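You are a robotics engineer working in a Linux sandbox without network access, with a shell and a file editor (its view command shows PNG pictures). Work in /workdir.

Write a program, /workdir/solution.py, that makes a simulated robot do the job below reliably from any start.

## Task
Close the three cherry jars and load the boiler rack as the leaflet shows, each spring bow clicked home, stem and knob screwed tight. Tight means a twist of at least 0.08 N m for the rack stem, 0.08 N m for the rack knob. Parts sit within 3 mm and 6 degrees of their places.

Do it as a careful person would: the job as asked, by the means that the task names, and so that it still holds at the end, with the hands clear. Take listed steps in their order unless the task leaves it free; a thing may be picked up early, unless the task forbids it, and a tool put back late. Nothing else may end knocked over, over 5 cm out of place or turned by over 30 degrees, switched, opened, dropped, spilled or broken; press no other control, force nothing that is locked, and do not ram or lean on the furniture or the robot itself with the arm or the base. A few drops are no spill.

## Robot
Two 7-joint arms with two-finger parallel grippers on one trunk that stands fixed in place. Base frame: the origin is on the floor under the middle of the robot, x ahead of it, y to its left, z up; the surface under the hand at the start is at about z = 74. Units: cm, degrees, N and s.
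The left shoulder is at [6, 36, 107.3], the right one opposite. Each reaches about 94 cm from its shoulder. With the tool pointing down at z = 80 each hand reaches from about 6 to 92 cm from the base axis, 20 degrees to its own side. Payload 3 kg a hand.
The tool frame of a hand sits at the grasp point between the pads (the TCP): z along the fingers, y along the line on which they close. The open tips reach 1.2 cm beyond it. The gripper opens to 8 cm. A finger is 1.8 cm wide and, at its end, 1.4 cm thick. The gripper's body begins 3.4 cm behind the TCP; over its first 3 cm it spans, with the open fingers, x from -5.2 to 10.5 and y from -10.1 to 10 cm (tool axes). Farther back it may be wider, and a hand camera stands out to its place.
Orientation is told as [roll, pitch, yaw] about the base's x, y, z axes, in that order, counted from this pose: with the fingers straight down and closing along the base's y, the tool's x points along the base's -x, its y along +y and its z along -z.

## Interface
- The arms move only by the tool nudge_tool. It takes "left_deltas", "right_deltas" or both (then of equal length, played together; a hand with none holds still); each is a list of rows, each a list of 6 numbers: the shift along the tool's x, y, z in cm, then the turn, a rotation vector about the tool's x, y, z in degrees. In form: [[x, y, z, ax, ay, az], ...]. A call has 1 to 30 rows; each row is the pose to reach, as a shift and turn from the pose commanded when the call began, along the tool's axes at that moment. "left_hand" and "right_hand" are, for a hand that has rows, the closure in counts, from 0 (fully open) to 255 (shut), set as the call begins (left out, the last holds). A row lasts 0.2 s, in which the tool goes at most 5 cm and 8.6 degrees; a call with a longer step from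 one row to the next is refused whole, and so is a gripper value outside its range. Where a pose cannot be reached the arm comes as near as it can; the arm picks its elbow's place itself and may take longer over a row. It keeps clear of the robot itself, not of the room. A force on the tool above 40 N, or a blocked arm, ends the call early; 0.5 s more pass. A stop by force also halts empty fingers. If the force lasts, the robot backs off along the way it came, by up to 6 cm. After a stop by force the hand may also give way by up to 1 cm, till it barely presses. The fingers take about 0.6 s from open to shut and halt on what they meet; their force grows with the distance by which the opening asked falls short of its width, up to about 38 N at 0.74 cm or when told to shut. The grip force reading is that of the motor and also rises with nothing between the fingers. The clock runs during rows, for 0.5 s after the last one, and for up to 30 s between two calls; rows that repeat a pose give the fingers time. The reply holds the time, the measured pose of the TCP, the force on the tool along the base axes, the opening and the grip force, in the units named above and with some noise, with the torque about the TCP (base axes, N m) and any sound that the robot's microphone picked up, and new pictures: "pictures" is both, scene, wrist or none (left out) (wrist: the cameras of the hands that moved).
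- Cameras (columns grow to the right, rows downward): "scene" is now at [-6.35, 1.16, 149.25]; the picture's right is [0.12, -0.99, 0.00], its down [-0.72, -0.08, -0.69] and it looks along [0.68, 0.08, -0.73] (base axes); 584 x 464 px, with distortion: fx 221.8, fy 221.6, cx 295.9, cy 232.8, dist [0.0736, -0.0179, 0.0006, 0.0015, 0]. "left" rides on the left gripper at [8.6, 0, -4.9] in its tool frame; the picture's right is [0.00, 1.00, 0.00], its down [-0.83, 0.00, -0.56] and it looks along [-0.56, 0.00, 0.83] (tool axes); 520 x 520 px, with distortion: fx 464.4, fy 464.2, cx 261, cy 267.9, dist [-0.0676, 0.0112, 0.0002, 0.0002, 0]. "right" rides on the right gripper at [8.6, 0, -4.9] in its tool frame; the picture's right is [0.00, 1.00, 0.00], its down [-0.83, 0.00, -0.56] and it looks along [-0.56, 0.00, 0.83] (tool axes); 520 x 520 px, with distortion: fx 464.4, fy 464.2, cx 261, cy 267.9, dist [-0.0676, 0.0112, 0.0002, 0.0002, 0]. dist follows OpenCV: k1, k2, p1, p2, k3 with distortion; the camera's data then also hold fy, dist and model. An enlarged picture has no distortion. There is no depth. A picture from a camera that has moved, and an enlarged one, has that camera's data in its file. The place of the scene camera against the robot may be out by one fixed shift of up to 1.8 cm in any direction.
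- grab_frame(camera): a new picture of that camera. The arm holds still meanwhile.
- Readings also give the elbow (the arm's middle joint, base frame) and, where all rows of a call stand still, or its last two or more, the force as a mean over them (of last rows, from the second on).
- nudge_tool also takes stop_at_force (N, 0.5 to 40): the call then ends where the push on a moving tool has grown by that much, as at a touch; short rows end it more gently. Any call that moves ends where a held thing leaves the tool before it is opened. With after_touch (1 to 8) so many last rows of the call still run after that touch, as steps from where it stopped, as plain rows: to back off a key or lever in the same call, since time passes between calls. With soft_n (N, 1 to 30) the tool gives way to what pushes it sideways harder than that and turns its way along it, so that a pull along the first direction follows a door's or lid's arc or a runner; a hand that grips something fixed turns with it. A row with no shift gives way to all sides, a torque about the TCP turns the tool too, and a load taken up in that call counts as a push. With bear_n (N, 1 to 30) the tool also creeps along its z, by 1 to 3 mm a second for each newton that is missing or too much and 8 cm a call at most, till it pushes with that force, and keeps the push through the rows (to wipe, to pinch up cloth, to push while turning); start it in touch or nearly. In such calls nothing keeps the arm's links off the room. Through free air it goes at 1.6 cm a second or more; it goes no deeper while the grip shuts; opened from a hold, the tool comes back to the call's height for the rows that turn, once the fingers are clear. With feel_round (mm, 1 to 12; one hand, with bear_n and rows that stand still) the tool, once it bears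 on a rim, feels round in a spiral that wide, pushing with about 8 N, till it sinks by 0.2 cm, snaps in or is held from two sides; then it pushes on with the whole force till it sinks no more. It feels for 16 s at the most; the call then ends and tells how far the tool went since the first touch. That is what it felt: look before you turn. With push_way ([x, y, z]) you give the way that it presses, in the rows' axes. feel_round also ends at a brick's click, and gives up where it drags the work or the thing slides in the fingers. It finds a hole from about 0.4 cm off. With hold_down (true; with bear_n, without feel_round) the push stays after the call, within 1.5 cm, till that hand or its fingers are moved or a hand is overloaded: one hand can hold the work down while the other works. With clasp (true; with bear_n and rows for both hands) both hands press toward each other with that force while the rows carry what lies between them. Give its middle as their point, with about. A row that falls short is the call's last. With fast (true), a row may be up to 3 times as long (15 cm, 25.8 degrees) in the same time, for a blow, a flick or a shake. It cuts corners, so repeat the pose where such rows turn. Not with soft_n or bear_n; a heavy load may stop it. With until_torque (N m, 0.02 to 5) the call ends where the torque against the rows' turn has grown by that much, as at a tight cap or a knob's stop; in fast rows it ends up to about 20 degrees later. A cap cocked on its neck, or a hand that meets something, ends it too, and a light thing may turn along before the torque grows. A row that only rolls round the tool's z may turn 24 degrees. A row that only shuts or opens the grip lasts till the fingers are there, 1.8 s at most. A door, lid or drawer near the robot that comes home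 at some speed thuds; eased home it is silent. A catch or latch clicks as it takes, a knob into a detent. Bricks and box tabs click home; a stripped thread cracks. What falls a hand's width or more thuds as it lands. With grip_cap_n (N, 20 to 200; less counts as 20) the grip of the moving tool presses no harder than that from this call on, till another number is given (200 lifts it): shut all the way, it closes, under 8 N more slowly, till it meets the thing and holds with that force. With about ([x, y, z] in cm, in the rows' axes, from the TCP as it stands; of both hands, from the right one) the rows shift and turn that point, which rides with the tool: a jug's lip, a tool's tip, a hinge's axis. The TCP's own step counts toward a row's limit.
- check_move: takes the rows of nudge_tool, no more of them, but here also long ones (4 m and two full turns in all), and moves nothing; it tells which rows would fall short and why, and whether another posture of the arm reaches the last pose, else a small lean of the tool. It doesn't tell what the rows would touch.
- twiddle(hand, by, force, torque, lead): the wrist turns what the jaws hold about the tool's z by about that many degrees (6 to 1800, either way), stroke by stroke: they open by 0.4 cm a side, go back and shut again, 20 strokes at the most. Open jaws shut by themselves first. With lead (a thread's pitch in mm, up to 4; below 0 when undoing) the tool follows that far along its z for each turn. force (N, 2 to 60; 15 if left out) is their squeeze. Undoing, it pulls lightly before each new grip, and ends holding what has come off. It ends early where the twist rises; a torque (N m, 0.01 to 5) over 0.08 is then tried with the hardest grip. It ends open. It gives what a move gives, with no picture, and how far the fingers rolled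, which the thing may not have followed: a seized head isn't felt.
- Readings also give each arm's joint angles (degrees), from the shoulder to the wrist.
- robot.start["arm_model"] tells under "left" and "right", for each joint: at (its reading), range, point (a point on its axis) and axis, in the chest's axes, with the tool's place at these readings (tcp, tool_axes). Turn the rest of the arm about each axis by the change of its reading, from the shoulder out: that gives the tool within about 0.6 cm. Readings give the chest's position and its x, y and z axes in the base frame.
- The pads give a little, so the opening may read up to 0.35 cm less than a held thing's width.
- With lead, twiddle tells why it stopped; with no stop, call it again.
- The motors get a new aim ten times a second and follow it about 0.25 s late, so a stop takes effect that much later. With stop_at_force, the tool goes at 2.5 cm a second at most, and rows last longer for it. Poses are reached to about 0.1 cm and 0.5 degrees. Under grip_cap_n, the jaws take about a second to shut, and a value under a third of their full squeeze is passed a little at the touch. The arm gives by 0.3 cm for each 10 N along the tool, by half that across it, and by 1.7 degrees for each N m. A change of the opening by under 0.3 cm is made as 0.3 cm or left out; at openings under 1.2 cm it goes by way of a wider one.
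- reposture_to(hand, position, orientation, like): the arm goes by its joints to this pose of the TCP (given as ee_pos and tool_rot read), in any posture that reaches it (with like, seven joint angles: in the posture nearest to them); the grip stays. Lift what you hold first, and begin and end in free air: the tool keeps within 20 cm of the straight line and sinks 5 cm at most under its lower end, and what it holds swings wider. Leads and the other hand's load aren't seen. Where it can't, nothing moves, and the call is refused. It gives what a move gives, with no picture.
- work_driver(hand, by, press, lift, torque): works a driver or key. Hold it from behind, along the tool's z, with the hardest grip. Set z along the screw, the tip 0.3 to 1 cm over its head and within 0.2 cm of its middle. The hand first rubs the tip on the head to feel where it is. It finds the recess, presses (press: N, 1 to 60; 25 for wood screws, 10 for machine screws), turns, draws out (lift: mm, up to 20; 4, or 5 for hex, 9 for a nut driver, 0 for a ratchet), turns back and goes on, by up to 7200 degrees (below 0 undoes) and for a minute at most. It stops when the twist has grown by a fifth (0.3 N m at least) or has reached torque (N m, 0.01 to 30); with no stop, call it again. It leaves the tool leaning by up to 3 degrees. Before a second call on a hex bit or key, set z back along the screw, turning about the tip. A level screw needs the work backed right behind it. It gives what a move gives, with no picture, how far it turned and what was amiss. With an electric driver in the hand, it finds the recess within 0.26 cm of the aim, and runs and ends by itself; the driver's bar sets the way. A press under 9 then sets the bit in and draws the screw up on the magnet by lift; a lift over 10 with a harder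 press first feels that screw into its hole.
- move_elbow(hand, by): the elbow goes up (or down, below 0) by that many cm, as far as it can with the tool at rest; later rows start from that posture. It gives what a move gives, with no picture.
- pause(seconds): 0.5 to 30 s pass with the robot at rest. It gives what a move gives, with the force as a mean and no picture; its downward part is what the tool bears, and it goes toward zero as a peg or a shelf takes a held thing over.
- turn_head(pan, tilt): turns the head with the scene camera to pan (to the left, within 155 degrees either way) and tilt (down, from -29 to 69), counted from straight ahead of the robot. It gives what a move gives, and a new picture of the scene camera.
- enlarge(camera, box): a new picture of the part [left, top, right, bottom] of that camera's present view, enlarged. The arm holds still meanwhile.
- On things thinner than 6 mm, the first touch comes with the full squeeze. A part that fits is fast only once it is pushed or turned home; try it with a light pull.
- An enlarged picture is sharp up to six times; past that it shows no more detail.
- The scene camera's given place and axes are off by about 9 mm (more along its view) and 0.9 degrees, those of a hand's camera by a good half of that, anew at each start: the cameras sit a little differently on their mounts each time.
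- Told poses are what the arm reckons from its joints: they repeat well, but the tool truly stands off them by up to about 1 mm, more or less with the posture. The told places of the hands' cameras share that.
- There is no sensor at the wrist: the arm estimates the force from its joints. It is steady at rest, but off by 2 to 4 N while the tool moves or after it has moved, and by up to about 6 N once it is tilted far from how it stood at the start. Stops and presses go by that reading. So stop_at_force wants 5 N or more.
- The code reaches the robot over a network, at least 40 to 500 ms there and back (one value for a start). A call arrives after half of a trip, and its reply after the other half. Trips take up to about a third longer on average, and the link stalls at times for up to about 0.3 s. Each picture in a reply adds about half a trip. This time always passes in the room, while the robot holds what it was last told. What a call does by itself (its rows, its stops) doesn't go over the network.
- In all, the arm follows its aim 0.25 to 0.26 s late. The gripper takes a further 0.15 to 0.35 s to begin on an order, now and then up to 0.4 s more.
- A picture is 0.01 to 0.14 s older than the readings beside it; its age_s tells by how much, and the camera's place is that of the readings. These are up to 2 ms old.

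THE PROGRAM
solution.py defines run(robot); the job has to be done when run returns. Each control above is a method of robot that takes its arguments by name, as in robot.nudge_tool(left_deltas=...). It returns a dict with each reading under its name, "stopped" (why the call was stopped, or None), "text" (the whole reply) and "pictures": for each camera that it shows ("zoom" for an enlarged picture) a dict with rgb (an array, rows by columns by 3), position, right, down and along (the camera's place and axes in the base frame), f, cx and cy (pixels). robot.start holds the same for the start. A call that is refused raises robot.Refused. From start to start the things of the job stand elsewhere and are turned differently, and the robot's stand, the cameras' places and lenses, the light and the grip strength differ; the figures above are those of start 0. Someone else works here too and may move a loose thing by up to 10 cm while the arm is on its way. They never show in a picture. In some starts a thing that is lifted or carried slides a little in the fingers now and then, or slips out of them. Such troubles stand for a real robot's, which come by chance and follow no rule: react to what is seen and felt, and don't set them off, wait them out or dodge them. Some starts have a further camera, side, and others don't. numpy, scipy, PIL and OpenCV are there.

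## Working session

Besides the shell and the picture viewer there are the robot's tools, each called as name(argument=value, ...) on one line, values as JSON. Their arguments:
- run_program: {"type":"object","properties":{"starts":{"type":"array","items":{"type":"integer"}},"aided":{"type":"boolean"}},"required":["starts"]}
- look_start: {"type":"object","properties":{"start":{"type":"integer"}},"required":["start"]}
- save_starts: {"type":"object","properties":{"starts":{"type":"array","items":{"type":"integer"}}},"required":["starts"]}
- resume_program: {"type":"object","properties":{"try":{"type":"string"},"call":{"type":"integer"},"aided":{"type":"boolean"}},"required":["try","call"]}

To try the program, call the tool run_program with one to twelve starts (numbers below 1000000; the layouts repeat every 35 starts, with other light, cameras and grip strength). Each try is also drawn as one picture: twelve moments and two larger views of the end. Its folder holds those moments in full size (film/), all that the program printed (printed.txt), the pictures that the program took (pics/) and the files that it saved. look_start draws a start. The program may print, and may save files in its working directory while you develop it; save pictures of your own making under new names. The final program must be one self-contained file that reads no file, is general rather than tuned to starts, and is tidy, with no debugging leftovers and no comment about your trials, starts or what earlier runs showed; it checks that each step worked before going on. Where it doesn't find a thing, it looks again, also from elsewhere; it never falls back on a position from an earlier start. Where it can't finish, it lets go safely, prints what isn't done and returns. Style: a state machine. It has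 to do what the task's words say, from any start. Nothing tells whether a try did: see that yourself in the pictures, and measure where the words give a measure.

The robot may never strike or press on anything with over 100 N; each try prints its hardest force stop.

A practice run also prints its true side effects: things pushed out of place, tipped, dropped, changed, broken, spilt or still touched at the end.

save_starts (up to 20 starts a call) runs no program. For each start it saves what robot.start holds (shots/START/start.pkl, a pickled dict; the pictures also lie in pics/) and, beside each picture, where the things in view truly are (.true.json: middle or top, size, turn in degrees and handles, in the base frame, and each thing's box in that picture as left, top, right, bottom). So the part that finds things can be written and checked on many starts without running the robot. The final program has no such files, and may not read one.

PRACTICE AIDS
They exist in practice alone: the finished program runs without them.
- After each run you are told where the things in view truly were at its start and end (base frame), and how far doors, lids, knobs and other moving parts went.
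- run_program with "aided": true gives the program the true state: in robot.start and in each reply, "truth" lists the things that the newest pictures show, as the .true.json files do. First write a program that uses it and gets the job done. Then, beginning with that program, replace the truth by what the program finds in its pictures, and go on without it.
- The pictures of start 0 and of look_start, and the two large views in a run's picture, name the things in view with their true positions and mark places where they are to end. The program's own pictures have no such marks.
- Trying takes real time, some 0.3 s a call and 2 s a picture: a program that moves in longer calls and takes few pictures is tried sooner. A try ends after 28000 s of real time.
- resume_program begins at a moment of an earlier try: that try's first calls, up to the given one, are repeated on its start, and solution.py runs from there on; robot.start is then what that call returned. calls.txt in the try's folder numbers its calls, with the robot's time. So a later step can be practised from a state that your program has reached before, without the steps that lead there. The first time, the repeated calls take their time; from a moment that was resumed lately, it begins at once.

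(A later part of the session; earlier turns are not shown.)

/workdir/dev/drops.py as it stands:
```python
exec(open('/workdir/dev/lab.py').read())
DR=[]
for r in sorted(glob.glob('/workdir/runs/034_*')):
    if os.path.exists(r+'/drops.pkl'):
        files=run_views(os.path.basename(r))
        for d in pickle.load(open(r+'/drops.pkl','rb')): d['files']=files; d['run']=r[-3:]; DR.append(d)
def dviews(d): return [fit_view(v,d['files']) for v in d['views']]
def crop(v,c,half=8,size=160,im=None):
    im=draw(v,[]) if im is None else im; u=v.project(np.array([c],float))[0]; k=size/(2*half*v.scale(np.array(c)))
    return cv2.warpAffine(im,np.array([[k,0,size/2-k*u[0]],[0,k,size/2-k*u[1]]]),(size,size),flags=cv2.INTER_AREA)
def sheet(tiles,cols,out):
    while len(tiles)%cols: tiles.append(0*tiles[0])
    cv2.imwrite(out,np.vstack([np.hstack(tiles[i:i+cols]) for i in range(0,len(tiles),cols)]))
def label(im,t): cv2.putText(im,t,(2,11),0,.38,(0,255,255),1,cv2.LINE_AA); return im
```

```bash
cd /workdir; cat dev/src/p2_*; cat dev/x_dev.py; cat dev/rescan.py dev/strays2.py
```

```text
# ------------------------------------------------------------------------------------------------
# Seeing
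# ------------------------------------------------------------------------------------------------

WOOD = np.log(np.float32([156, 122, 80]))
# Colours as log(red / green), log(green / blue) and log(green), each against the table's wood:
# the middle, then the tolerance.
TINTS = {
    "wood": ((0, 0, 0), (0.08, 0.12, 0.4)),
    "grey": ((-0.26, -0.44, -0.1), (0.12, 0.2, 0.7)),
    "red": ((0.9, -0.45, -1.0), (0.55, 0.35, 1.3)),
    "orange": ((0.6, 0.08, -0.2), (0.3, 0.25, 0.7)),
    "green": ((-0.17, 0.12, 0.0), (0.09, 0.18, 0.6)),
    "blue": ((-0.7, -1.0, -0.2), (0.35, 0.45, 1.0)),
    "dark": ((-0.05, -0.1, -0.8), (0.2, 0.3, 0.5)),
    "dull": ((-0.15, -0.28, -0.3), (0.12, 0.2, 0.6)),
    "pale": ((0.02, -0.04, 0.4), (0.1, 0.15, 0.25)),
    "dim": ((0.15, -0.1, -0.3), (0.35, 0.4, 0.6)),
    "cream": ((-0.17, -0.18, 0.65), (0.08, 0.12, 0.4)),
    "white": ((-0.2, -0.3, 0.6), (0.12, 0.22, 0.45)),
}
Sight = namedtuple("Sight", "view points ways weights spots share", defaults=[None] * 3)
Fit = namedtuple("Fit", "pose support colour share")  # share: how much of it is in view


def blur(image, sigma):
    return cv2.GaussianBlur(image, (0, 0), sigma)


def colours(logs):
    return logs @ np.float32([[1, 0, 0], [-1, 1, 1], [0, -1, 0]])


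def camera_pose(picture):
    pose = move(*picture["position"])
    axes = np.column_stack([picture["right"], picture["down"], picture["along"]])
    pose[:3, :3] = Rotation.from_matrix(axes).as_matrix()
    return pose


class View:
    """A picture without distortion, as logarithms of its brightness against the table's wood.

    The camera's x is the picture's right, its y down and its z along the view.
    """

    def __init__(self, logs, camera, focal, centre):
        self.logs, self.camera, self.focal, self.centre = logs, camera, focal, np.array(centre)
        self.size = np.array(logs.shape[1::-1])
        self.maps, self.screens = {}, []

    @classmethod
    def of(cls, picture, error=np.eye(4)):
        logs = np.log(picture["rgb"].astype(np.float32) + 10) - WOOD
        few = blur(logs, 1.5)[::4, ::4]
        wood = few[(np.abs(colours(few)) < (0.17, 0.22, 0.7)).all(2)]
        if len(wood) > 200:
            logs -= np.median(wood, axis=0)
        return cls(logs, camera_pose(picture) @ error, picture["f"], (picture["cx"], picture["cy"]))

    @classmethod
    def from_above(cls, views, low, high, scale=7.0):
        """Views from one place, joined as a camera there that looks straight down would see them."""
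        eye = origin(views[0].camera)
        size = (np.subtract(high, low) * scale).astype(int)
        joined = cls(np.zeros((*size[::-1], 3), np.float32), move(*eye, ax=180),
                     scale * (eye[2] - TABLE_Z), scale * np.array([eye[0] - low[0], high[1] - eye[1]]))
        total = np.full((*size[::-1], 1), 1e-6, np.float32)
        for view in views:
            warp = view.matrix() @ inv(joined.matrix())
            weight = view.margin(np.indices(view.size).T).astype(np.float32) ** 3
            logs, weight = (cv2.warpPerspective(image, warp, size, flags=cv2.WARP_INVERSE_MAP | 1)
                            for image in (view.logs, weight))
            joined.logs += logs * weight[..., None]
            total += weight[..., None]
        joined.logs /= total
        return joined

    def matrix(self):
        """From directions in the base frame to pixels."""
        lens = np.diag([self.focal, self.focal, 1])
        lens[:2, 2] = self.centre
        return lens @ self.camera[:3, :3].T

    def project(self, points, shifts=np.eye(4)):
        """The pixels of some points, once they have moved by each shift."""
        kind = np.float32 if shifts.size > 1000 else float
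        rows = self.matrix() @ (move(*-origin(self.camera)) @ shifts)[..., :3, :]
        rays = rows.reshape(-1, 4).astype(kind) @ np.insert(points, 3, 1, axis=1).T.astype(kind)
        across, down, depth = np.moveaxis(rays.reshape(*shifts.shape[:-2], 3, len(points)), -2, 0)
        depth = np.maximum(depth, 1e-3)
        return np.stack([across / depth, down / depth], -1)

    def at_height(self, pixel, z):
        """The point at height z that a pixel shows."""
        ray = inv(self.matrix()) @ [*pixel, 1]
        return origin(self.camera) + ray * (z - self.camera[2, 3]) / ray[2]

    def scale(self, point):
        """Pixels to the cm at a point."""
        return self.focal / norm(point - origin(self.camera))

    def margin(self, pixels):
        return np.minimum(pixels, self.size - 1 - pixels).min(-1)

    def sample(self, image, pixels):
        return cv2.remap(image, pixels.clip(-9, 9999).astype(np.float32, copy=False), None, cv2.INTER_LINEAR)

    def edges(self):
        """Edge strength with its direction (as a double angle), in units of the picture's grain."""
        if "edges" not in self.maps:
            logs = blur(self.logs, 1.0)
            across, down = (cv2.Sobel(logs, -1, *order) / 8 for order in ((1, 0), (0, 1)))
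            field = np.dstack([dot(across, across) - dot(down, down), 2 * dot(across, down)])
            self.maps["edges"] = field / (6 * np.median(norm(field, axis=2)) + 2e-4)
        return self.maps["edges"]

    def soft_edges(self, sigma):
        """The same with all clear edges counted alike, and spread over `sigma` pixels."""
        if sigma not in self.maps:
            field = self.edges() / (1 + norm(self.edges(), axis=2, keepdims=True))
            self.maps[sigma] = blur(field, sigma) * np.float32(np.hypot(1, sigma / 2))
        return self.maps[sigma]

    def colours(self):
        """The colours, with their brightness taken against that of the wood nearby."""
        if "colours" not in self.maps:
            colour = colours(blur(self.logs, 1.0))
            wood = (np.abs(colour) < (0.08, 0.12, 0.6)).all(2).astype(np.float32)
            light, share = (cv2.blur(image, (161, 161)) for image in (wood * colour[..., 2], wood))
            colour[..., 2] -= light / (share + 0.03)
            self.maps["colours"] = colour
        return self.maps["colours"]

    def tint(self, name, sigma):
        """How well each pixel matches a colour, from 0 to 1, spread over `sigma` pixels."""
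        if (name, sigma) not in self.maps:
            middle, tolerance = np.float32(TINTS[name])
            off = (self.colours() - middle) / tolerance
            square = dot(off, off)
            self.maps[name, sigma] = blur(1 / (1 + square * square * square), sigma)
        return self.maps[name, sigma]

    def without(self, known, sought):
        """This view less the edges of known things, and the colours that they share with a shape."""
        bare = View(self.logs, self.camera, self.focal, self.centre)
        bare.maps = {"edges": self.edges().copy(), "colours": self.colours().copy()}
        bare.screens = self.screens
        for shape, pose in known:
            pixels = self.project(place(pose, shape.skin))
            if self.margin(pixels).max() < 0:
                continue
            seen = sight(self, shape, pose)
            reach = seen.ways * 4 / self.scale(origin(pose))
            lines = np.stack([self.project(seen.points + way) for way in (reach, -reach)], 1)
            cv2.polylines(bare.maps["edges"], lines.round().astype(np.int32), False, 0, 4)
            if shape in (sought, LEAFLET) or {shape, sought} in ({JAR, KNOB}, {RACK, STEM}):
                outline = cv2.convexHull(pixels.clip(-9999, 9999).astype(np.int32))
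                cv2.fillConvexPoly(bare.maps["colours"], outline, (9, 9, 9))
            if shape is LEAFLET:
                cv2.fillConvexPoly(bare.maps["edges"], outline, 0)
        return bare


def sight(view, shape, pose, screens=()):
    """What a view should show of a shape at a pose, behind other (shape, pose) pairs."""
    eye = origin(view.camera)

    def shown(points):
        seen = view.margin(view.project(points)) > 4
        for other, at in (*screens, *view.screens):
            seen[seen] = ~other.hides(place(inv(at), points[seen]), place(inv(at), eye)[0])
        return seen

    scale = view.scale(place(pose, (shape.low + shape.high) / 2)[0])
    points, ways = shape.edges(place(inv(pose), eye)[0], min(7 / scale, shape.radius / 6))
    points, ways = place(pose, points), rotate(pose, ways)
    spots = {tint: place(pose, at)[shown(place(pose, at))] for tint, at in shape.spots.items()}
    seen = shown(points)
    points, ways = points[seen], ways[seen]
    # Edges count for more the fewer there are that run the same way.
    runs = unit(view.project(points + 0.01 * ways) - view.project(points))
    weights = ((runs @ runs.T) ** 16).sum(1) ** -0.5
    return Sight(view, points, ways, weights * len(weights) / weights.sum(), spots, seen.mean())


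def trace(seen, shifts, every=1):
    """The pixels of a sight's edges, and their normals, once they have moved by each shift."""
    points, ways = seen.points[::every], seen.ways[::every]
    pixels = seen.view.project(points, shifts)
    across, down = np.moveaxis(seen.view.project(points + 0.05 * ways, shifts) - pixels, -1, 0)
    length = np.sqrt(across * across + down * down) + 1e-9
    return pixels, np.stack([-down / length, across / length], -1)


def response(field, normals):
    x, y = normals[..., 0], normals[..., 1]
    return field[..., 0] * (x * x - y * y) + field[..., 1] * 2 * x * y


def colour_match(view, spots, shifts, sigma=1):
    """How well the view shows the colours of the spots, once they have moved by each shift."""
    match = np.ones(len(shifts))
    for tint, points in spots.items():
        if len(points):
            match *= view.sample(view.tint(tint, sigma), view.project(points, shifts)).mean(1)
    return match


def slopes(seen, shift_of, values):
    """Edge pixels and normals at some values, and how fast each value moves them across."""
    trials = values + 0.01 * np.eye(len(values) + 1, len(values), -1)
    pixels, normals = trace(seen, shift_of(trials))
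    return pixels[0], normals[0], dot(pixels[1:] - pixels[0], normals[0]).T / 0.01


def search(seen, shift_of, spans):
    """The values, within their spans, that best lay a sight on its picture, and their score."""
    slope = slopes(seen, shift_of, 0 * spans)[2] * spans
    _, rates, axes = np.linalg.svd(slope / len(slope) ** 0.5, full_matrices=False)
    extents = np.abs(axes).sum(1) * rates  # in pixels, along axes that move the edges independently
    axes = axes / (rates[:, None] + 1e-6)
    sigma = next(s for s in (1.5, 3, 6, 12, 24, 48, 96)
                 if s == 96 or np.prod(2 * np.round(extents / s) + 1) < 12000)
    cells = grid(*[np.arange(-n, n + 1) for n in np.round(extents / sigma)]) @ axes * sigma
    cells = cells[(np.abs(cells) <= 1 + sigma / 2 * (extents > sigma / 2) @ np.abs(axes)).all(1)]
    while True:
        cells = np.unique(np.vstack([cells, 0 * spans]).clip(-1, 1).round(4), axis=0)
        shifts = shift_of(cells * spans)
        every = 1 + len(seen.points) * len(cells) // 500000
        pixels, normals = trace(seen, shifts, every)
        scores = np.average(response(seen.view.sample(seen.view.soft_edges(sigma), pixels), normals),
                            axis=1, weights=seen.weights[::every])
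        if spans[:3].max() >= 1:
            scores += 0.3 * colour_match(seen.view, seen.spots, shifts, sigma / 1.5)
        scores -= 0.02 * dot(cells, cells)
        if sigma == 0.75:
            return cells[scores.argmax()] * spans, scores.max()
        sigma /= 2
        near = grid(*[[-1, 0, 1] if extent > sigma else [0] for extent in extents]) @ axes * sigma
        best = cells[np.argsort(-scores)[:max(6, 1000 // len(near))]]
        cells = (best[:, None] + near).reshape(-1, len(spans))


def nearest_edges(view, pixels, normals, reach):
    """How far along each normal the nearest clear edge lies, and how clear it is."""
    offsets = np.arange(-2 * reach, 2 * reach + 0.1, 0.5)
    samples = view.sample(view.edges(), pixels[:, None] + offsets[:, None] * normals[:, None])
    profile = np.sqrt(response(samples, normals[:, None]).clip(0))
    before, middle, after = profile[:, :-2], profile[:, 1:-1], profile[:, 2:]
    clear = (middle > before) * (middle >= after) * middle ** 2 / (1 + middle ** 2)
    pick = np.arange(len(pixels)), (clear / (1 + (offsets[1:-1] / reach) ** 2)).argmax(1)
    curve = np.minimum(before[pick] - 2 * middle[pick] + after[pick], -1e-6)
    return offsets[1:-1][pick[1]] + ((before - after)[pick] / curve).clip(-1, 1) / 4, clear[pick]


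def adjust(sights, shift_of, spans, values):
    """Refine values by robust least squares; also returns the share of edges that are there."""
    def gauge(seen, reach):
        pixels, normals, slope = slopes(seen, shift_of, values)
        return slope, seen.weights, *nearest_edges(seen.view, pixels, normals, reach)

    for reach in (3, 3, 2, 2, 1.5, 1.5, 1.5):
        slope, worth, gaps, clear = map(np.concatenate, zip(*[gauge(seen, reach) for seen in sights]))
        weights = worth * clear / (1 + (2 * gaps / reach) ** 2) * min(1, 60 / len(gaps))
        prior = 4 / (spans + 1e-4) ** 2
        values = values + np.linalg.solve(slope.T * weights @ slope + np.diag(prior),
                                          slope.T @ (weights * gaps) - prior * values)
    return values, np.mean(worth * clear / (1 + (gaps / 1.5) ** 4))


def half_turn(shape, pose):
    """How far a shape can turn about the vertical, either way, before it looks the same again."""
    return shape.period / 2 if lean(pose) < 30 else 180


def fit(view, shape, guess, spans, screens=(), pivot=None):
    """The pose, near a guess, at which a shape matches a view.

    `spans` says how far it may be shifted along and turned about the pivot's axes, which are
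    the base's, at the shape's origin, unless given.
    """
    spans = np.array(spans, float)
    pivot = move(*origin(guess)) if pivot is None else pivot
    spans[5] = min(spans[5], half_turn(shape, guess))
    sectors = int(np.ceil(spans[5] / 20)) or 1
    spans[5] /= sectors

    def shift_of(values):
        return pivot @ motion(values) @ inv(pivot)

    found = []
    for turn in (2 * np.arange(sectors) + 1 - sectors) * spans[5]:
        start = shift_of([0, 0, 0, 0, 0, turn]) @ guess
        seen = sight(view, shape, start, screens)
        if len(seen.points) > 15:
            values, score = search(seen, shift_of, spans)
            found.append((score, values + [0, 0, 0, 0, 0, turn]))
    if not found:
        return Fit(guess, 0, 0, 0)
    values = max(found, key=lambda entry: entry[0])[1]
    start, values[5] = shift_of([0, 0, 0, 0, 0, values[5]]) @ guess, 0
    seen = sight(view, shape, shift_of(values) @ start, screens)
    if len(seen.points) <= 15:
        return Fit(guess, 0, 0, 0)
    back = inv(shift_of(values))
    values, support = adjust([seen], lambda trial: shift_of(trial) @ back, spans, values)
    colour = colour_match(view, seen.spots, shift_of(values)[None] @ back)[0]
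    return Fit(shift_of(values) @ start, support, colour, seen.share)


def find(view, shape, rest, low, high, screens=(), count=6):
    """Fits of a shape that rests as given anywhere between two corners, the likeliest first."""
    cell = np.clip(np.ptp(np.vstack(list(shape.spots.values())), axis=0).max() / 9, 0.6, 1.5)
    axes = [np.arange(a, b + cell, cell) for a, b in zip(low, high)]
    places, eye = move(*grid(*axes).T), origin(view.camera)
    sigma = round(0.5 * cell * view.scale(origin(places[len(places) // 2] @ rest)))
    turns = np.arange(-half_turn(shape, rest), half_turn(shape, rest) + 1, 15)
    spots = {tint: place(rest, points) for tint, points in shape.spots.items()}
    heat = np.array([np.hstack([colour_match(view, spots, some @ move(az=turn), max(sigma, 1))
                                for some in np.array_split(places, len(places) // 30000 + 1)])
                     for turn in turns])
    body = place(rest, shape.skin)
    for other, at in screens:  # leave out the places behind and beneath other things
        warm = heat.max(0) > 0.05
        middles = origin(places[warm]) + body.mean(0)
        taller = place(at, other.skin)
        taller = cKDTree(taller[taller[:, 2] > body[:, 2].max(), :2])
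        free = taller.query(middles[:, :2])[0] > np.ptp(body, axis=0)[:2].min() / 2
        heat[:, warm] *= free & ~other.hides(place(inv(at), middles), place(inv(at), eye))
    best, fits = heat.max(0), []
    while len(fits) < count and best.max() > 0.05:
        index = best.argmax()
        best[norm(origin(places - places[index]), axis=1) < 3 * cell + 1] = 0
        guess = places[index] @ move(az=turns[heat[:, index].argmax()]) @ rest
        turn = 180 if shape in (RACK, RING) else 20
        fits.append(fit(view, shape, guess, [1 + cell, 1 + cell, 0, 0, 0, turn], screens))
    return sorted(fits, key=lambda found: -found.support * found.colour ** 0.5)


def camera_error(views, poses):
    """How a hand's camera sits off its mount, from where the rack seems to be in several views.

    Also returns the rack's true pose, and how far (cm) the views still disagree.
    """
    marks = circles((9, 1.2), (3, 3))

    def rack(values):
        return move(*origin(poses[-1])[:2] + values[6:8], TABLE_Z, az=heading(poses[-1]) + values[8])

    def misfit(values):
        return np.hstack([
            (view.project(place(view.camera @ inv(view.camera @ motion(values[:6])) @ rack(values), marks))
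             - view.project(place(pose, marks))).ravel() / view.scale(origin(pose))
            for view, pose in zip(views, poses)])

    values = least_squares(lambda values: np.append(misfit(values), 0.1 * values[:6]), np.zeros(9)).x
    return motion(values[:6]), rack(values), np.sqrt(np.mean(misfit(values) ** 2))
# ---- development wrapper (never part of the final program) ----
import pickle,traceback,time,sys
np.set_printoptions(precision=2,suppress=True,linewidth=200)
_log=open('log.txt','w')
def log(*a): print(*a,file=_log,flush=True)
NAMES={'boiler rack':RACK,'cherry jar':JAR,'rubber ring':RING,'glass lid':LID,'spring bow':BOW,'rack stem':STEM,'rack knob':KNOB,'boiler thermometer':THERMOMETER}
class Spy:
    def __init__(s,r): s.r=r; s.start=r.start; s.Refused=r.Refused; s.n=0; s.truth=None; s.t=0; s.pic=None
    def __getattr__(s,k):
        def f(**a):
            rep=getattr(s.r,k)(**a); s.n+=1; s.t=rep.get('t',s.t)
            if 'truth' in rep and k=='enlarge': s.truth=rep['truth']; s.pic=rep['pictures']['zoom']; s.picn=s.n
            if 'left_ee_pos' in rep: CALLS.append((s.n,k,JOB.now if JOB else '',{q:rep[q] for q in rep if q.split('_')[0] in('left','right','t')}))
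            ex={q:v for q,v in rep.items() if q in('heard','fingers rolled','strokes') or 'out of reach' in q}
            if rep.get('stopped') or ex:
                h=a.get('hand') or ('left' if 'left_deltas' in a else 'right')
                log(f'   [{s.n}] {k} {h} p={rep[h+"_ee_pos"]} F={rep[h+"_ft_force"]} w={rep[h+"_width"]} q={rep[h+"_joint angles"] if any("reach" in q for q in ex) else ""}',(rep['stopped'] or '')[:90],ex or '')
            return rep
        return f
SPY=None; JOB=None; FITS=[]; CALLS=[]; WORLDS=[]
def dump_world():
    T=JOB.world.things
    WORLDS.append(dict(n=SPY.n,things=[(t.shape.name,t.pose,t.doubt,t.done,T.index(t.carrier) if t.carrier in T else getattr(t.carrier,'name',None)) for t in T],errors=[a.camera_error for a in JOB.arms]))
def truth_off(shape,pose):
    T=[t for t in SPY.truth or [] if NAMES.get(t['name']) is shape]
    if not T: return ''
    c=place(pose,{RACK:[0,0,2.35],RING:[.5,0,.1],BOW:[0,0,-.93]}.get(shape,(shape.low+shape.high)*[0,0,.5]))[0]
    t=min(T,key=lambda t:norm(c-t['centre'])); dy=heading(pose)-t['yaw']-(30 if shape is RACK else 0)
    if shape is BOW: dy=wrap(2*dy)/2
    return f"err={c-t['centre']}"+(f" dyaw={wrap(dy):.1f}" if shape.period else '')+f" tilt={lean(pose):.1f}/{t['tilt']}"
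_measure=World.measure
def measure(self,view,thing,spans,pivot=None,**k):
    global fit
    got=[]; f0=fit; before=thing.pose
    def spy(*a,**k): got.append(f0(*a,**k)); return got[-1]
    fit=spy
    try: ok=_measure(self,view,thing,spans,pivot,**k)
    finally: fit=f0
    f=next((g for g in got if norm(g.pose-thing.pose)<1e-6),got[0]); held=isinstance(thing.carrier,Arm)
    FITS.append(dict(n=SPY.picn,state=JOB.now,shape=thing.shape.name,guess=before,spans=spans,pivot=pivot,pose=f.pose,support=f.support,ok=ok,camera=view.camera,held=held,
        screens=[(s.name,p) for s,p in self.screens(thing)],fingers=[p for s,p in view.screens],truth=SPY.truth))
    log(f"   [{SPY.picn}] {'held ' if held else ''}{thing.shape.name} {'ok' if ok else 'FAIL'} sup={f.support:.2f}{'/'.join(['']+['%.2f'%g.support for g in got if g is not f])}{'W' if len(got)>1 and f is got[0] else ''} sh={f.share:.2f} moved={origin(f.pose-before)} {truth_off(thing.shape,f.pose)}")
    return ok
World.measure=measure
_fs=find_stray
def find_stray(views,shape,known,spot,reach,seats,homes):
    t=time.process_time(); p,m=_fs(views,shape,known,spot,reach,seats,homes)
    FITS.append(dict(stray=shape.name,views=[dict(n=v.n,camera=v.camera,fingers=[q for _,q in v.screens]) for v in views],known=[(s.name,q) for s,q in known],spot=spot,reach=reach,seats=seats,homes=homes,pose=p,merit=m,truth=SPY.truth))
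    log(f'   [{SPY.picn}] STRAY {shape.name} spot={spot[:2].round()} r={reach} m={m:.2f} at={origin(p)} up={p[2,2]:.2f} {truth_off(shape,p)} ({time.process_time()-t:.0f}s)'); return p,m
_ce=camera_error
def camera_error(views,poses):
    r=_ce(views,poses); log('   calib',steps_of(r[0]),'misfit %.3f'%r[2],truth_off(RACK,r[1])); FITS.append(dict(calib=[(v.n,p) for v,p in zip(views,poses)],error=r[0])); return r
_re=Arm.raise_elbow
def raise_elbow(self):
    g=lambda:(self.posture(self.pose).elbow-self.reply[self.name+'_elbow'],self.posture(self.pose).roll+self.mid_roll-self.roll); a=g(); n=SPY.n; p=self.pose; _re(self)
    if SPY.n>n: log(f'   [{SPY.n}] elbow {self.name} off {a[0]} roll {a[1]:.0f} -> {g()[0]} {g()[1]:.0f} moved {steps_of(inv(p)@self.pose)}')
Arm.raise_elbow=raise_elbow
_look=Arm.look
def look(self):
    v=_look(self); v.n=SPY.picn; return v
Arm.look=look
def _wrap(name):
    f=getattr(Job,name)
    def g(self):
        self.now=name; t=time.process_time(); log(f'[{SPY.n}] t={SPY.t} {name}')
        if name=='choose': dump_world()
        r=f(self)
        if name=='choose' and r in(self.locate,self.regrip):
            p=self.plan; log(f'   PLAN {p.part.shape.name} at {origin(p.part.pose)} {p.arm.name} cost={p.cost:.1f} tilt={lean(p.entry):.0f} roll={p.arm.posture(p.entry).roll:.0f} i={int(p.index[0])}', 'handover' if p.then else '' if p.seat.base else 'DETOUR')
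        if name in('survey','search'): log('   missing',[s.name for s in SOUGHT if self.world.missing(s)])
        return r
    g.__name__=name; setattr(Job,name,g)
for _n in 'survey anchor search seek follow_rack calibrate review choose locate grasp hand_over carry insert release regrip tighten check recover let_go inspect unscrew put_back'.split():
    if hasattr(Job,_n): _wrap(_n)
_print=print
def print(*a,**k):
    if 'file' not in k: _print('!!',*a,file=_log,flush=True)
    _print(*a,**k)
def run(robot):
    global SPY,JOB
    SPY=Spy(robot); JOB=Job(SPY)
    try: JOB.run()
    except Exception: log(traceback.format_exc()); print('CRASH',traceback.format_exc()[-300:])
    log('cpu',time.process_time()); pickle.dump(FITS,open('fits.pkl','wb')); pickle.dump(dict(calls=CALLS,worlds=WORLDS,start={k:v for k,v in robot.start.items() if k!='truth'}),open('calls.pkl','wb'))
exec(open('/workdir/dev/strays2.py').read())
def centre(shape,pose): return place(pose,{RING:[.5,0,.1],BOW:[0,0,-.93]}.get(shape,(shape.low+shape.high)*[0,0,.5]))[0]
for a in sys.argv[1:]:
    run,ns=a.split(':'); S=scans('035_start'+run); out=[]
    for n in map(int,ns.split(',')):
        f=S[n]; p,m=find_stray(*load(f)); sh=SH[f['stray']]; c=centre(sh,p)
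        T=[t for t in f['truth'] if NAMES.get(t['name']) is sh]; t=min(T,key=lambda t:norm(c-t['centre'])) if T else dict(centre=0,tilt=0)
        out.append(f"{n} m{f['merit']:.2f}>{m:.2f} e{norm(c-t['centre']):.1f} t{np.degrees(np.arccos(p[2,2].clip(-1,1))):.0f}/{t['tilt']}"+(str(c.round()) if m>.15 and norm(c-t['centre'])>1 else ''))
    print(run,'; '.join(out).replace('0.','.'),flush=True)
"""stray scans of closed-loop runs: scans(run) -> records; load(rec) -> args of find_stray"""
exec(open('/workdir/dev/drops.py').read())
def scans(run):
    F=[f for f in pickle.load(open(f'/workdir/runs/{run}/fits.pkl','rb')) if 'stray' in f]; files=run_views(run)
    for f in F: f['files']=files; f['n']=f['views'][-1]['n']
    return {f['n']:f for f in F}
def load(f): return [fit_view(v,f['files']) for v in f['views']],SH[f['stray']],[(SH[n],p) for n,p in f['known']],f['spot'],f['reach'],f['seats'],f['homes']
```

```bash
cd /workdir; cat dev/src/p1*; cat dev/ed.py; cat dev/lg.sh
```

```text
# ------------------------------------------------------------------------------------------------
# Solid models
# ------------------------------------------------------------------------------------------------

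def along(start, end, spacing):
    """Points spread over a line, and its direction at each."""
    count = int(norm(np.subtract(end, start)) / spacing) + 1
    points = np.linspace(start, end, 2 * count + 1)[1::2]
    return points, np.tile(unit(np.subtract(end, start)), (count, 1))


def around(radius, z, spacing):
    """Points spread over a circle about z, and its direction at each."""
    angles = np.linspace(0, 2 * np.pi, int(2 * np.pi * radius / spacing) + 4, endpoint=False)
    cos, sin = np.cos(angles), np.sin(angles)
    return (np.column_stack([radius * cos, radius * sin, z + 0 * cos]),
            np.column_stack([-sin, cos, 0 * cos]))


class Solid:
    """A body made from a flat, closed outline."""

    def __init__(self, outline, pose):
        self.outline, self.pose = np.array(outline, float), pose
        self.sides = list(zip(self.outline, np.roll(self.outline, -1, axis=0)))
        self.corner = self.outline.min(0) - 0.1
        self.cell = max(0.02, np.ptp(self.outline, axis=0).max() / 600)
        corners = np.round((self.outline - self.corner) / self.cell).astype(np.int32)
        raster = cv2.fillPoly(np.zeros(corners.max(0)[::-1] + 6, np.uint8), [corners], 1)
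        self.raster = cv2.erode(raster, np.ones((5, 5))) > 0

    def encloses(self, u, v):
        rows, columns = self.raster.shape
        return self.raster[((v - self.corner[1]) / self.cell + 0.5).clip(0, rows - 1).astype(int),
                           ((u - self.corner[0]) / self.cell + 0.5).clip(0, columns - 1).astype(int)]


class Turned(Solid):
    """An outline of (radius, z) turned about z."""

    def __init__(self, outline, pose=np.eye(4)):
        super().__init__(outline, pose)

    def contains(self, points):
        return self.encloses(np.hypot(points[..., 0], points[..., 1]) + 0.05, points[..., 2])

    def rim(self, index, eye, spacing):
        return around(*self.outline[index], spacing)

    def edges(self, eye, spacing):
        lines = [self.rim(index, eye, spacing) for index in np.flatnonzero(self.outline[:, 0])]
        for (r0, z0), (r1, z1) in self.sides:
            if r0 and r1 and z0 != z1:
                cosine = (r0 + (r1 - r0) * (eye[2] - z0) / (z1 - z0)) / (norm(eye[:2]) + 1e-9)
                for side in (-1, 1) if abs(cosine) < 1 else ():
                    angle = np.arctan2(eye[1], eye[0]) + side * np.arccos(cosine)
                    out = np.array([np.cos(angle), np.sin(angle), 0])
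                    lines.append(along(r0 * out + z0 * UP, r1 * out + z1 * UP, spacing))
        return lines

    def skin(self, spacing):
        rims = [along(a, b, spacing)[0] for a, b in self.sides if a[0] or b[0]] + [self.outline]
        return np.vstack([around(radius, z, spacing)[0] for radius, z in np.vstack(rims)])


class Glass(Turned):
    """A turned body that hides nothing, and shows an edge only where its wall curves out of sight."""

    def contains(self, points):
        return np.zeros(points.shape[:-1], bool)

    def rim(self, index, eye, spacing):
        points, ways = super().rim(index, eye, spacing)
        facing = [dot(np.cross(ways, UP) * (b - a)[1] - UP * (b - a)[0], eye - points) > 0
                  for a, b in (self.sides[index - 1], self.sides[index])]
        return points[facing[0] != facing[1]], ways[facing[0] != facing[1]]


class Drawn(Solid):
    """An outline of (x, y) drawn out between two levels of z."""

    def __init__(self, outline, levels, pose=np.eye(4)):
        super().__init__(outline, pose)
        self.levels = levels

    def contains(self, points):
        between = (points[..., 2] > self.levels[0] + 0.03) & (points[..., 2] < self.levels[1] - 0.03)
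        return between & self.encloses(points[..., 0], points[..., 1])

    def edges(self, eye, spacing):
        low, high = self.levels
        return ([along([*a, z], [*b, z], spacing) for a, b in self.sides for z in self.levels]
                + [along([*a, low], [*a, high], spacing) for a in self.outline])

    def skin(self, spacing):
        face = grid(*[np.arange(low, high, spacing) for low, high
                      in zip(self.outline.min(0), self.outline.max(0))])
        rim = np.vstack([along(a, b, spacing)[0] for a, b in self.sides] + [self.outline])
        flat = np.vstack([rim, face[self.encloses(*face.T)]])
        levels = np.linspace(*self.levels, int(np.ptp(self.levels) / spacing) + 2)
        return np.vstack([np.insert(flat, 2, z, axis=1) for z in levels])


def block(x, y, z, pose=np.eye(4)):
    return Drawn([(x[0], y[0]), (x[1], y[0]), (x[1], y[1]), (x[0], y[1])], z, pose)


def rod(radius, low, high, pose=np.eye(4)):
    return Turned([(0, low), (radius, low), (radius, high), (0, high)], pose)


def strip(half_line, thickness):
    """The outline of a bent strip, from one half of its symmetric centre line."""
    line = np.vstack([np.flip(half_line, 0) * [-1, 1], half_line])
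    ways = unit(np.diff(line, axis=0))
    ways = unit(np.vstack([ways[0], ways[:-1] + ways[1:], ways[-1]]))
    offsets = ways[:, ::-1] * [-1, 1] * thickness / 2
    return np.vstack([line + offsets, (line - offsets)[::-1]])


def spread(points, count):
    """The indices of so many of the points, as far from each other as they come."""
    chosen, gaps = [], np.full(len(points), np.inf)
    for _ in range(count):
        chosen.append(gaps.argmax())
        gaps = np.minimum(gaps, norm(points - points[chosen[-1]], axis=1))
    return chosen


# Directions all round, from which a shape may be seen.
ASPECTS = unit(grid(*[np.arange(-9.5, 10)] * 3))
ASPECTS = ASPECTS[spread(ASPECTS, 120)]


class Shape:
    """A kind of thing: its solids, its turn of symmetry, and points where it shows each colour."""

    def __init__(self, name, solids, period=0, **spots):
        self.name, self.solids, self.period, self.spots = name, solids, period, spots
        self.skin = np.vstack([place(solid.pose, solid.skin(0.8)) for solid in solids])
        self.low, self.high = self.skin.min(0), self.skin.max(0)
        self.radius = norm(self.skin[:, :2], axis=1).max()
        self.centre, self.hull = self.skin.mean(0), self.skin[spread(self.skin, 50)]

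    def contains(self, points):
        return np.any([solid.contains(place(inv(solid.pose), points)) for solid in self.solids], axis=0)

    def hides(self, points, eye):
        """Which points this shape hides from the eye, all in the shape's frame."""
        ways = unit(eye - points) + 1e-9
        walls = (np.array([self.low, self.high])[:, None] - points) / ways
        enter = walls.min(0).max(1).clip(0.06)
        leave = np.minimum(walls.max(0).min(1), norm(eye - points, axis=1))
        hidden, crossing = np.zeros(len(points), bool), enter < leave
        if not crossing.any():
            return hidden
        depths = enter[:, None] + (leave - enter)[:, None] * np.linspace(0, 1, 36) ** 1.6
        probes = (points[:, None] + depths[..., None] * ways[:, None])[crossing].reshape(-1, 3)
        hidden[crossing] = self.contains(probes).reshape(-1, 36).any(1)
        return hidden

    def edges(self, eye, spacing):
        """Points on the edges that the eye sees, and their directions, in the shape's frame."""
        points, ways = [], []
        for solid in self.solids:
            for line, way in solid.edges(place(inv(solid.pose), eye)[0], spacing):
                points.append(place(solid.pose, line))
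                ways.append(rotate(solid.pose, way))
        points, ways = np.vstack(points), np.vstack(ways)
        seen = ~self.hides(points, eye)
        return points[seen], ways[seen]

    @cache
    def aspect(self, index):
        """A few of the edge points and directions that show from one of the aspects."""
        points, ways = self.edges(self.centre + 30 * ASPECTS[index], 0.3)
        few = spread(np.hstack([points, 0.3 * np.abs(ways)]), 60)
        return points[few], ways[few]


def circles(*rings):
    """Nine points on each circle, given as (radius, z)."""
    return np.vstack([around(radius, z, radius * 1.2)[0] for radius, z in rings])


# The rack's x points to the thermometer's socket; a collar's x points outward.
COLLARS = move(az=[60, 180, -60]) @ move(5.6, 0, 1.2)
SOCKET = move(7.3, 0, 1.2)
RACK = Shape("rack", [
    rod(9.2, 0, 1.2), rod(1.1, 1.2, 1.8),
    Turned([(0, 1.8), (0.4, 1.8), (0.4, 3.05), (0.3, 3.2), (0, 3.2)]),
    Turned([(1.05, 0), (1.05, 3.5), (0.825, 3.5), (0.675, 3.35), (0.675, 0)], SOCKET),
    *[Turned([(3.05, 0), (3.05, 1.6), (2.83, 1.6), (2.68, 1.45), (2.68, 0)], collar)
      for collar in COLLARS]],
    period=360, grey=circles((8.3, 1.2), (4, 1.2)))
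JAR = Shape("jar", [
    Glass([(0, 0), (2.32, 0), (2.51, 0.2), (2.71, 6.5), (2.9, 6.73), (2.9, 7.4), (2.14, 7.4),
           (2.14, 8.08), (2.02, 8.2), (1.83, 8.2), (1.83, 7.4), (2.38, 6.5), (0, 6.5)]),
    Turned([(0, 0.53), (2.22, 0.53), (2.32, 6.1), (0, 6.1)])],
    red=circles((1.5, 5.5), (1.5, 3.5)))
RING = Shape("ring", [
    Turned([(2.22, 0), (2.9, 0), (2.9, 0.25), (2.22, 0.25)]),
    block((2.7, 3.9), (-0.6, 0.6), (0, 0.25))],
    period=360, orange=np.vstack([circles((2.55, 0.25)), grid([3.2, 3.6], [-0.3, 0.3], [0.25])]))
LID = Shape("lid", [
    Glass([(2.35, 0), (2.9, 0), (2.9, 1.05), (2.75, 1.2), (0, 1.2), (0, 0.63), (2.22, 0.63),
           (2.22, 0.13)])],
    green=circles((0.8, 0.6), (2, 0.6)))
# A bow's origin is the middle of the flat that presses on the lid; its feet point down.
BOW_LINE = np.array([(0.89, 0), (2.0, 1.1), (2.89, 1.0), (3.35, 0.11), (3.25, -1.79),
                     (3.07, -2.46), (3.41, -2.98)])
BOW = Shape("bow", [Drawn(strip(BOW_LINE, 0.16), (-0.59, 0.59), move(ax=90))], period=180,
            dark=np.array([(side * x, 0, z) for x, z in BOW_LINE[:6] for side in (-1, 1)]),
            wood=np.vstack([grid([-5, 5], [0], [-2, 1]), grid([-1, 1], [0], [-2.5, 2.8])]))
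STEM = Shape("stem", [
    Turned([(0, 0), (0.95, 0), (0.95, 1.6), (0.75, 1.7), (0.75, 13), (0.4, 13), (0.4, 14.05),
            (0.3, 14.2), (0, 14.2)])],
    dull=grid([0], [0], np.arange(0.5, 13)))
KNOB = Shape("knob", [
    Turned([(0, 0), (1, 0), (1, 1.5), (1.9, 2), (1.98, 3.3), (1.2, 4.2), (0, 4.2)])],
    red=circles((1.3, 3.2)))
THERMOMETER = Shape("thermometer", [
    Turned([(0, 0), (0.61, 0), (0.61, 3.7), (0.61, 15), (0.75, 15), (0.75, 16.2),
            (0.55, 16.4), (0, 16.4)])],
    blue=grid([0], [0], [15.2, 15.6, 16]), white=grid([0], [0], np.arange(4.0, 14)))

# Fixtures, with the places of the parts on them.
RING_STANDS = move(4.25, [-8.5, 0, 8.5], 2.4)
LID_STANDS = move(-4.25, [-8.5, 0, 8.5], 2.4)
TRAY = Shape("tray", [
    block((-7.75, 7.75), (-12.4, 12.4), (0, 1.2)),
    *[Turned([(0, -1.2), (radius, -1.2), (radius, 0), (2.13, 0), (2.13, 0.25), (1.98, 0.4),
              (0, 0.4)], stand)
      for radius, stands in ((2.4, RING_STANDS), (2.55, LID_STANDS)) for stand in stands]],
    period=360)
PEGS = move([-7, 0, 7], 0, 2)
HOLDER = Shape("holder", [
    block((-9.95, 9.95), (-2.95, 2.95), (0, 2)), rod(0.3, 0, 1.2, PEGS[0]),
    rod(0.3, 0, 1.2, PEGS[1]), Turned([(1.2, 0), (1.2, 2.5), (0.7, 2.5), (0.7, 0)], PEGS[2])],
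    period=360)
SADDLES = move([-5, 0, 5], 0, 3.63, az=90)
STAND = Shape("bow stand", [block((-7.43, 7.43), (-2.62, 2.62), (0, 3.45))], period=180,
              pale=grid(np.arange(-6.5, 7, 2.6), [-1.3, 1.3], [3.5]))
PAGE = move(ay=30)
LEAFLET = Shape("leaflet", [block((0, 0.1), (-21, 21), (0, 30.5), PAGE)], period=60,
                white=place(PAGE, np.vstack([grid([0], np.linspace(-19, 19, 12), [1.5]),
                                             grid([0], [-19.5, 19.5], [3, 5, 7, 9])])),
                dim=place(PAGE, np.vstack([grid([0], np.linspace(-19, 19, 12), [-2]),
                                           grid([0], [-23, 23], [1, 3, 5, 7, 9, 11])])))
BOWL = Shape("bowl", [Turned([(0, 0), (3.6, 0), (6.5, 3), (8.3, 7), (0, 7)])],
             cream=circles((3, 7), (7, 7)))

# The hand in the tool's frame, as low and high corners; a finger counts from its pad.
FINGER_BOXES = np.array([[(-0.9, 0, -1.2), (0.9, 1.4, 1.2)], [(-1.05, 0, -3.4), (1.05, 2.7, -1.2)]])
HAND_BOXES = np.array([
    [(-2.3, -10.1, -10.5), (2.3, 10.1, -3.4)], [(-5.2, -1.8, -8.3), (0, 1.8, -4.2)],
    [(0, -1, -10.5), (7, 1, -5)], [(6.5, -1.6, -7.5), (10.5, 1.6, -3.2)],
    [(-3, -9, -15.5), (3, 9, -10.5)]])
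WRIST_RADIUS, WRIST_START = 5.7, -10.5
FINGER = Shape("finger", [block(*corners.T) for corners in FINGER_BOXES])
HAND = Shape("hand", [block(*corners.T) for corners in HAND_BOXES])
class Ed:
    def __init__(s,n):
        import glob; s.p=glob.glob(f'/workdir/dev/src/{n}*.py')[0] if '/' not in n else n; s.s=open(s.p).read()
    def rep(s,a,b):
        assert s.s.count(a)==1,(s.s.count(a),a); s.s=s.s.replace(a,b); return s.save()
    def span(s,a,b,new):
        """replace from the start of a up to (not including) b"""
        i=s.s.index(a); j=s.s.index(b,i+1) if b else len(s.s); s.s=s.s[:i]+new+s.s[j:]; return s.save()
    def save(s): open(s.p,'w').write(s.s); return s
#!/bin/bash
# compact view of a log
sed -E 's/(left|right) hand out of reach, approached as far as the arm can/SHORT/; s/stopped in row ([0-9]+) \((left|right) hand\): the force on the tool changed by as much as was asked.*/TOUCH r\1/; s/nudge_tool //; s/ q= / /; s/ +/ /g; s/\[ /[/g; s/ \]/]/g; s/moved=/mv/; s/0\.([0-9])/.\1/g' "$@" | cut -c1-210
```

```bash
cd /workdir; cat dev/drops.py | head -30; cat dev/lab.py | head -40; cat /tmp/st.sh; cat dev/straytest.py; python3 dev/rescan.py 146:1084
```

```text
exec(open('/workdir/dev/lab.py').read())
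DR=[]
for r in sorted(glob.glob('/workdir/runs/034_*')):
    if os.path.exists(r+'/drops.pkl'):
        files=run_views(os.path.basename(r))
        for d in pickle.load(open(r+'/drops.pkl','rb')): d['files']=files; d['run']=r[-3:]; DR.append(d)
def dviews(d): return [fit_view(v,d['files']) for v in d['views']]
def crop(v,c,half=8,size=160,im=None):
    im=draw(v,[]) if im is None else im; u=v.project(np.array([c],float))[0]; k=size/(2*half*v.scale(np.array(c)))
    return cv2.warpAffine(im,np.array([[k,0,size/2-k*u[0]],[0,k,size/2-k*u[1]]]),(size,size),flags=cv2.INTER_AREA)
def sheet(tiles,cols,out):
    while len(tiles)%cols: tiles.append(0*tiles[0])
    cv2.imwrite(out,np.vstack([np.hstack(tiles[i:i+cols]) for i in range(0,len(tiles),cols)]))
def label(im,t): cv2.putText(im,t,(2,11),0,.38,(0,255,255),1,cv2.LINE_AA); return im
import glob,pickle,sys,time,json,os
sys.path.insert(0,'/workdir/dev')
for _p in sorted(glob.glob('/workdir/dev/src/p*.py')): exec(compile(open(_p).read(),_p,'exec'))
from mont import mont
np.set_printoptions(precision=2,suppress=True,linewidth=170)
NAMES={'boiler rack':RACK,'cherry jar':JAR,'rubber ring':RING,'glass lid':LID,'spring bow':BOW,'rack stem':STEM,'rack knob':KNOB,'boiler thermometer':THERMOMETER}
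def true_pose(t):
    s=NAMES[t['name']]; c=np.array(t['centre'],float); y=t['yaw']
    if s is RACK: return move(c[0],c[1],74,az=y+30)
    if s is RING: return move(*c,az=y)@move(-.5,0,-.1)
    if s is BOW: return move(*c,az=y)@move(ax=t['tilt'])@move(0,0,.93)
    return move(*c,az=y)@move(0,0,-t['size'][2]/2)
def draw(view,items,im=None,k=1):
    if im is None: im=cv2.resize((np.exp(view.logs+WOOD)-10).clip(0,255).astype(np.uint8)[...,::-1],None,fx=k,fy=k,interpolation=cv2.INTER_CUBIC).copy()
    for it in items:
        s=sight(view,it[0],it[1],it[2] if len(it)>2 else ())
        for u in (view.project(s.points)+.5)*k-.5: cv2.circle(im,tuple(int(x) for x in np.round(u*16)),12,(0,255,0),-1,cv2.LINE_AA,4)
    return im
def loadpic(f):
    j=json.load(open(f[:-4]+'.json')); j={k:(np.array(v) if isinstance(v,list) else v) for k,v in j.items()}; j['rgb']=cv2.imread(f)[...,::-1].copy(); return j

def load_survey(s):
    fs=sorted(glob.glob(f'/workdir/runs/*_start{s}/tiles.pkl')) or [f'/workdir/runs/007_start{s}/survey.pkl']
    return pickle.load(open(fs[-1],'rb'))
def scene_error(views,T):
    """true scene camera error from the truth"""
    items=[(NAMES[t['name']],true_pose(t)) for t in T if t['name'] in ('boiler rack','rubber ring','cherry jar','rack knob','boiler thermometer','glass lid','rack stem')]
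    V=View.from_above(views,(20,-75),(135,85)); cam=views[0].camera
    P=[];U=[]
    for sh,p in items:
        if sh in (LID,STEM): continue
        f=fit(V,sh,p,[4.5,4.5,0,0,0,4]); c=(sh.low+sh.high)/2 if sh is not RACK else [0,0,1.2]
        if f.support>.4: P.append(place(p,c)[0]); U.append(V.project(place(f.pose,c))[0])
    from scipy.optimize import least_squares
    sh_of=lambda x,v=None: cam@inv(motion(x))@inv(cam)
    x=least_squares(lambda x:np.r_[(V.project(place(sh_of(x),np.array(P)))-U).ravel(),x/2],np.zeros(6),loss='soft_l1').x
    for k in range(2):
        S=[sight(v,sh,sh_of(x)@p) for v in views for sh,p in items]; S=[s for s in S if len(s.points)>10]; back=inv(sh_of(x))
        x,sup=adjust(S,lambda t,v:sh_of(t)@back,np.array([6,6,6,4,4,4.]),x)
    return x,sup
export OMP_NUM_THREADS=1; cd /workdir; (python3 dev/straytest.py ring,jar,knob,stem,thermometer $1 > /tmp/o1 2>/tmp/e1 & python3 dev/straytest.py lid,bow $1 > /tmp/o2 2>/tmp/e2; wait); cat /tmp/o1 /tmp/o2 | sort -k2,2 -s | sed 's/0\././g' | paste -sd';'; tail -n 3 /tmp/e1 | cut -c1-200
"""python3 dev/straytest.py shapes|ids  -> finds"""
exec(open('/workdir/dev/drops.py').read())
def centre(shape,pose): return place(pose,{RING:[.5,0,.1],BOW:[0,0,-.93]}.get(shape,(shape.low+shape.high)*[0,0,.5]))[0]
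def tilt180(p): return np.degrees(np.arccos(p[2,2].clip(-1,1)))
FOUND=pickle.load(open('/tmp/found.pkl','rb')) if os.path.exists('/tmp/found.pkl') else {}
def setup(i):
    d=DR[i]; W=World([Thing(SH[n],p,db) for n,p,db in d['world']])
    for t,dn in zip(W.things,d['done']): t.done=dn
    if d['shape'] in('knob','thermometer') and any(e['run']==d['run'] and e['shape']=='stem' and e['truth']['centre'][2]<82.5 for e in DR): W.things=[t for t in W.things if t.shape is not STEM]
    for j,p in FOUND.items():
        if j<i and DR[j]['run']==d['run']: W.things.append(Thing(SH[DR[j]['shape']],p,.1))
    return d,W,SH[d['shape']]
def err(i,pose):
    d=DR[i]; sh=SH[d['shape']]; t=d['truth']; a=tilt180(pose); b=t['tilt']
    if sh is RING: a,b=min(a,180-a),min(b,180-b)
    return norm(centre(sh,pose)-t['centre']),a-b
REF='ref' in sys.argv
def test(i,nv=3):
    d,W,sh=setup(i); V=dviews(d)[-3:][:nv]; spot=d['views'][-1]['spot']; t0=time.time()
    ok_=lambda S:[s for s in S if norm(origin(s)[:2]-spot[:2])<12 and all(apart(s,t.pose)>2 for t in W.all(sh))]; S=ok_([s.pose@move(z=STEPS[sh].thread) for s in Planner(W,[]).open_seats(sh)]); H=ok_(W.hints(sh))
    p,m=find_stray(V,sh,W.screens(),spot,12,S,H); f=Fit(p,m,0,0); e=err(i,p); ok=e[0]<.4 and abs(e[1])<8
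    txt=''
    if 'neg' in sys.argv and (ok or i in FOUND):
        W.things.append(Thing(sh,p if ok else FOUND[i],.1)); q,m2=find_stray(V,sh,W.screens(),spot,12,ok_(S),ok_(H)); txt='/%.2f'%m2+(str(origin(q).round()) if m2>.17 else '')
    print(f"{i} {sh.name[:5]} {'' if ok else 'BAD e%.2f,%.0f '%e}m{m:.2f}"+txt,flush=True)
    return f,ok,V,W
if __name__=='__main__':
    a=sys.argv[1].split(','); out={}
    for i,d in enumerate(DR):
        if d['shape'] in a or str(i) in a:
            f,ok,V,W=test(i); out[i]=(f,ok)
            if REF and err(i,f.pose)[0]<.7: FOUND[i]=f.pose
    pickle.dump(out,open('/tmp/out_%s.pkl'%a[0],'wb'))
    old=pickle.load(open('/tmp/found.pkl','rb')) if os.path.exists('/tmp/found.pkl') else {}
    pickle.dump({**old,**FOUND},open('/tmp/found.pkl','wb'))
146 1084 m.27>.24 e15.9 t90/0[28. 12. 75.]
```

```bash
cd /workdir; cat dev/x_drop2.py; for s in 140 143 146 155; do echo == $s; grep -E "^!!" runs/035_start$s/log.txt | cut -c1-130 | uniq -c | head -30; done
```

```text
# ---- practice of the recovery (dev only): opens the hand in mid-carry, then lets the job recover ----
ODDS={JAR:.3,RING:.3,LID:.4,BOW:.3,STEM:.7,KNOB:.7,THERMOMETER:.7}
RNG=None; TRIED=set(); PENDING=[None]
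_grasp=Job.grasp
def grasp(self):
    global RNG
    if RNG is None: RNG=np.random.default_rng(int(abs(self.robot.start['left_ee_pos'][0]*1000+self.robot.start['right_ee_pos'][1]*77)))
    sh=self.plan.part.shape; key=(sh,sum(p.done for p in self.world.all(sh))); PENDING[0]=None
    if key not in TRIED and (self.plan.then or self.plan.seat.base):
        TRIED.add(key)
        if RNG.random()<ODDS[sh]: PENDING[0]='hand_over' if self.plan.then and RNG.random()<.5 else 'carry'
    return _grasp(self)
grasp.__name__='grasp'; Job.grasp=grasp
_follow=Arm.follow
def follow(self,path,**k):
    if PENDING[0] and JOB.now==PENDING[0] and JOB.world.held_by(self) and len(path)>8 and not k:
        PENDING[0]=None; u=RNG.uniform(0,1.1); i=int(min(u,1)*(len(path)-1)); _follow(self,path[:i+1]); part=JOB.world.held_by(self)
        log('   DROP',part.shape.name,'u=%.2f'%u,'from',origin(part.pose))
        _follow(self,path[i:i+12],**{self.name+'_hand':int(np.clip(255*(1-(self.width+1.2)/8),0,255))}); self.emptied=True
        raise Snag('dropped on purpose')
    return _follow(self,path,**k)
Arm.follow=follow
_let_go=Job.let_go
def let_go(self):
    _let_go(self)
    left=[s for s in STEPS if self.world.missing(s) or any(not p.done for p in self.world.all(s))]
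    if not left or self.uncalibrated: return None
    sh=(self.lacking() or left)[0]; log('   GAVE UP',sh.name,[(t['centre'],t['tilt']) for t in self.robot.grab_frame(camera='scene').get('truth',[]) if NAMES.get(t['name']) is sh])
    if self.world.missing(sh): SOUGHT[sh]=SOUGHT[sh]._replace(count=SOUGHT[sh].count-1)
    else:
        p=self.plan.part if self.plan.part in self.world.all(sh) and not self.plan.part.done else next(p for p in self.world.all(sh) if not p.done); p.done=True
    for s in {JAR:(RING,LID,BOW),LID:(BOW,),STEM:(KNOB,)}.get(sh,()): [p for p in self.world.all(s) if not p.done][-1].done=True
    self.setbacks=self.plans=0; self.plan=None
    return self.choose
let_go.__name__='let_go'; Job.let_go=let_go
== 140
      2 !! carry: dropped on purpose
      1 !! No hand can get a lid to its place.
      1 !! carry: dropped on purpose
      1 !! No hand can get a lid to its place.
      2 !! insert: the lid didn't go home
      1 !! No hand can get a lid to its place.
      2 !! insert: the lid didn't go home
      1 !! No hand can get a lid to its place.
      1 !! CRASH 2186, in let_go
== 143
      1 !! carry: dropped on purpose
      6 !! grasp: the fingers missed the jar
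      4 !! grasp: the fingers ran into something short of the jar
      1 !! CRASH ns = self.share_out(parts)
== 146
      3 !! carry: dropped on purpose
     19 !! locate: the lid isn't where it was
      1 !! hand_over: dropped on purpose
      1 !! carry: dropped on purpose
      2 !! insert: the stem didn't go home
      1 !! No hand can get a stem to its place.
      1 !! carry: dropped on purpose
      1 !! The jars are closed and the rack is loaded.
== 155
      2 !! carry: dropped on purpose
      1 !! No hand can get a ring to its place.
      1 !! carry: dropped on purpose
      1 !! grasp: the fingers ran into something short of the ring
      1 !! No hand can get a ring to its place.
      1 !! locate: the lid isn't where it was
      1 !! grasp: the fingers ran into something short of the ring
      1 !! No hand can get a ring to its place.
      1 !! No hand can get a lid to its place.
      1 !! carry: dropped on purpose
      1 !! No hand can get a bow to its place.
      2 !! carry: dropped on purpose
      1 !! The jars are closed and the rack is loaded.
```

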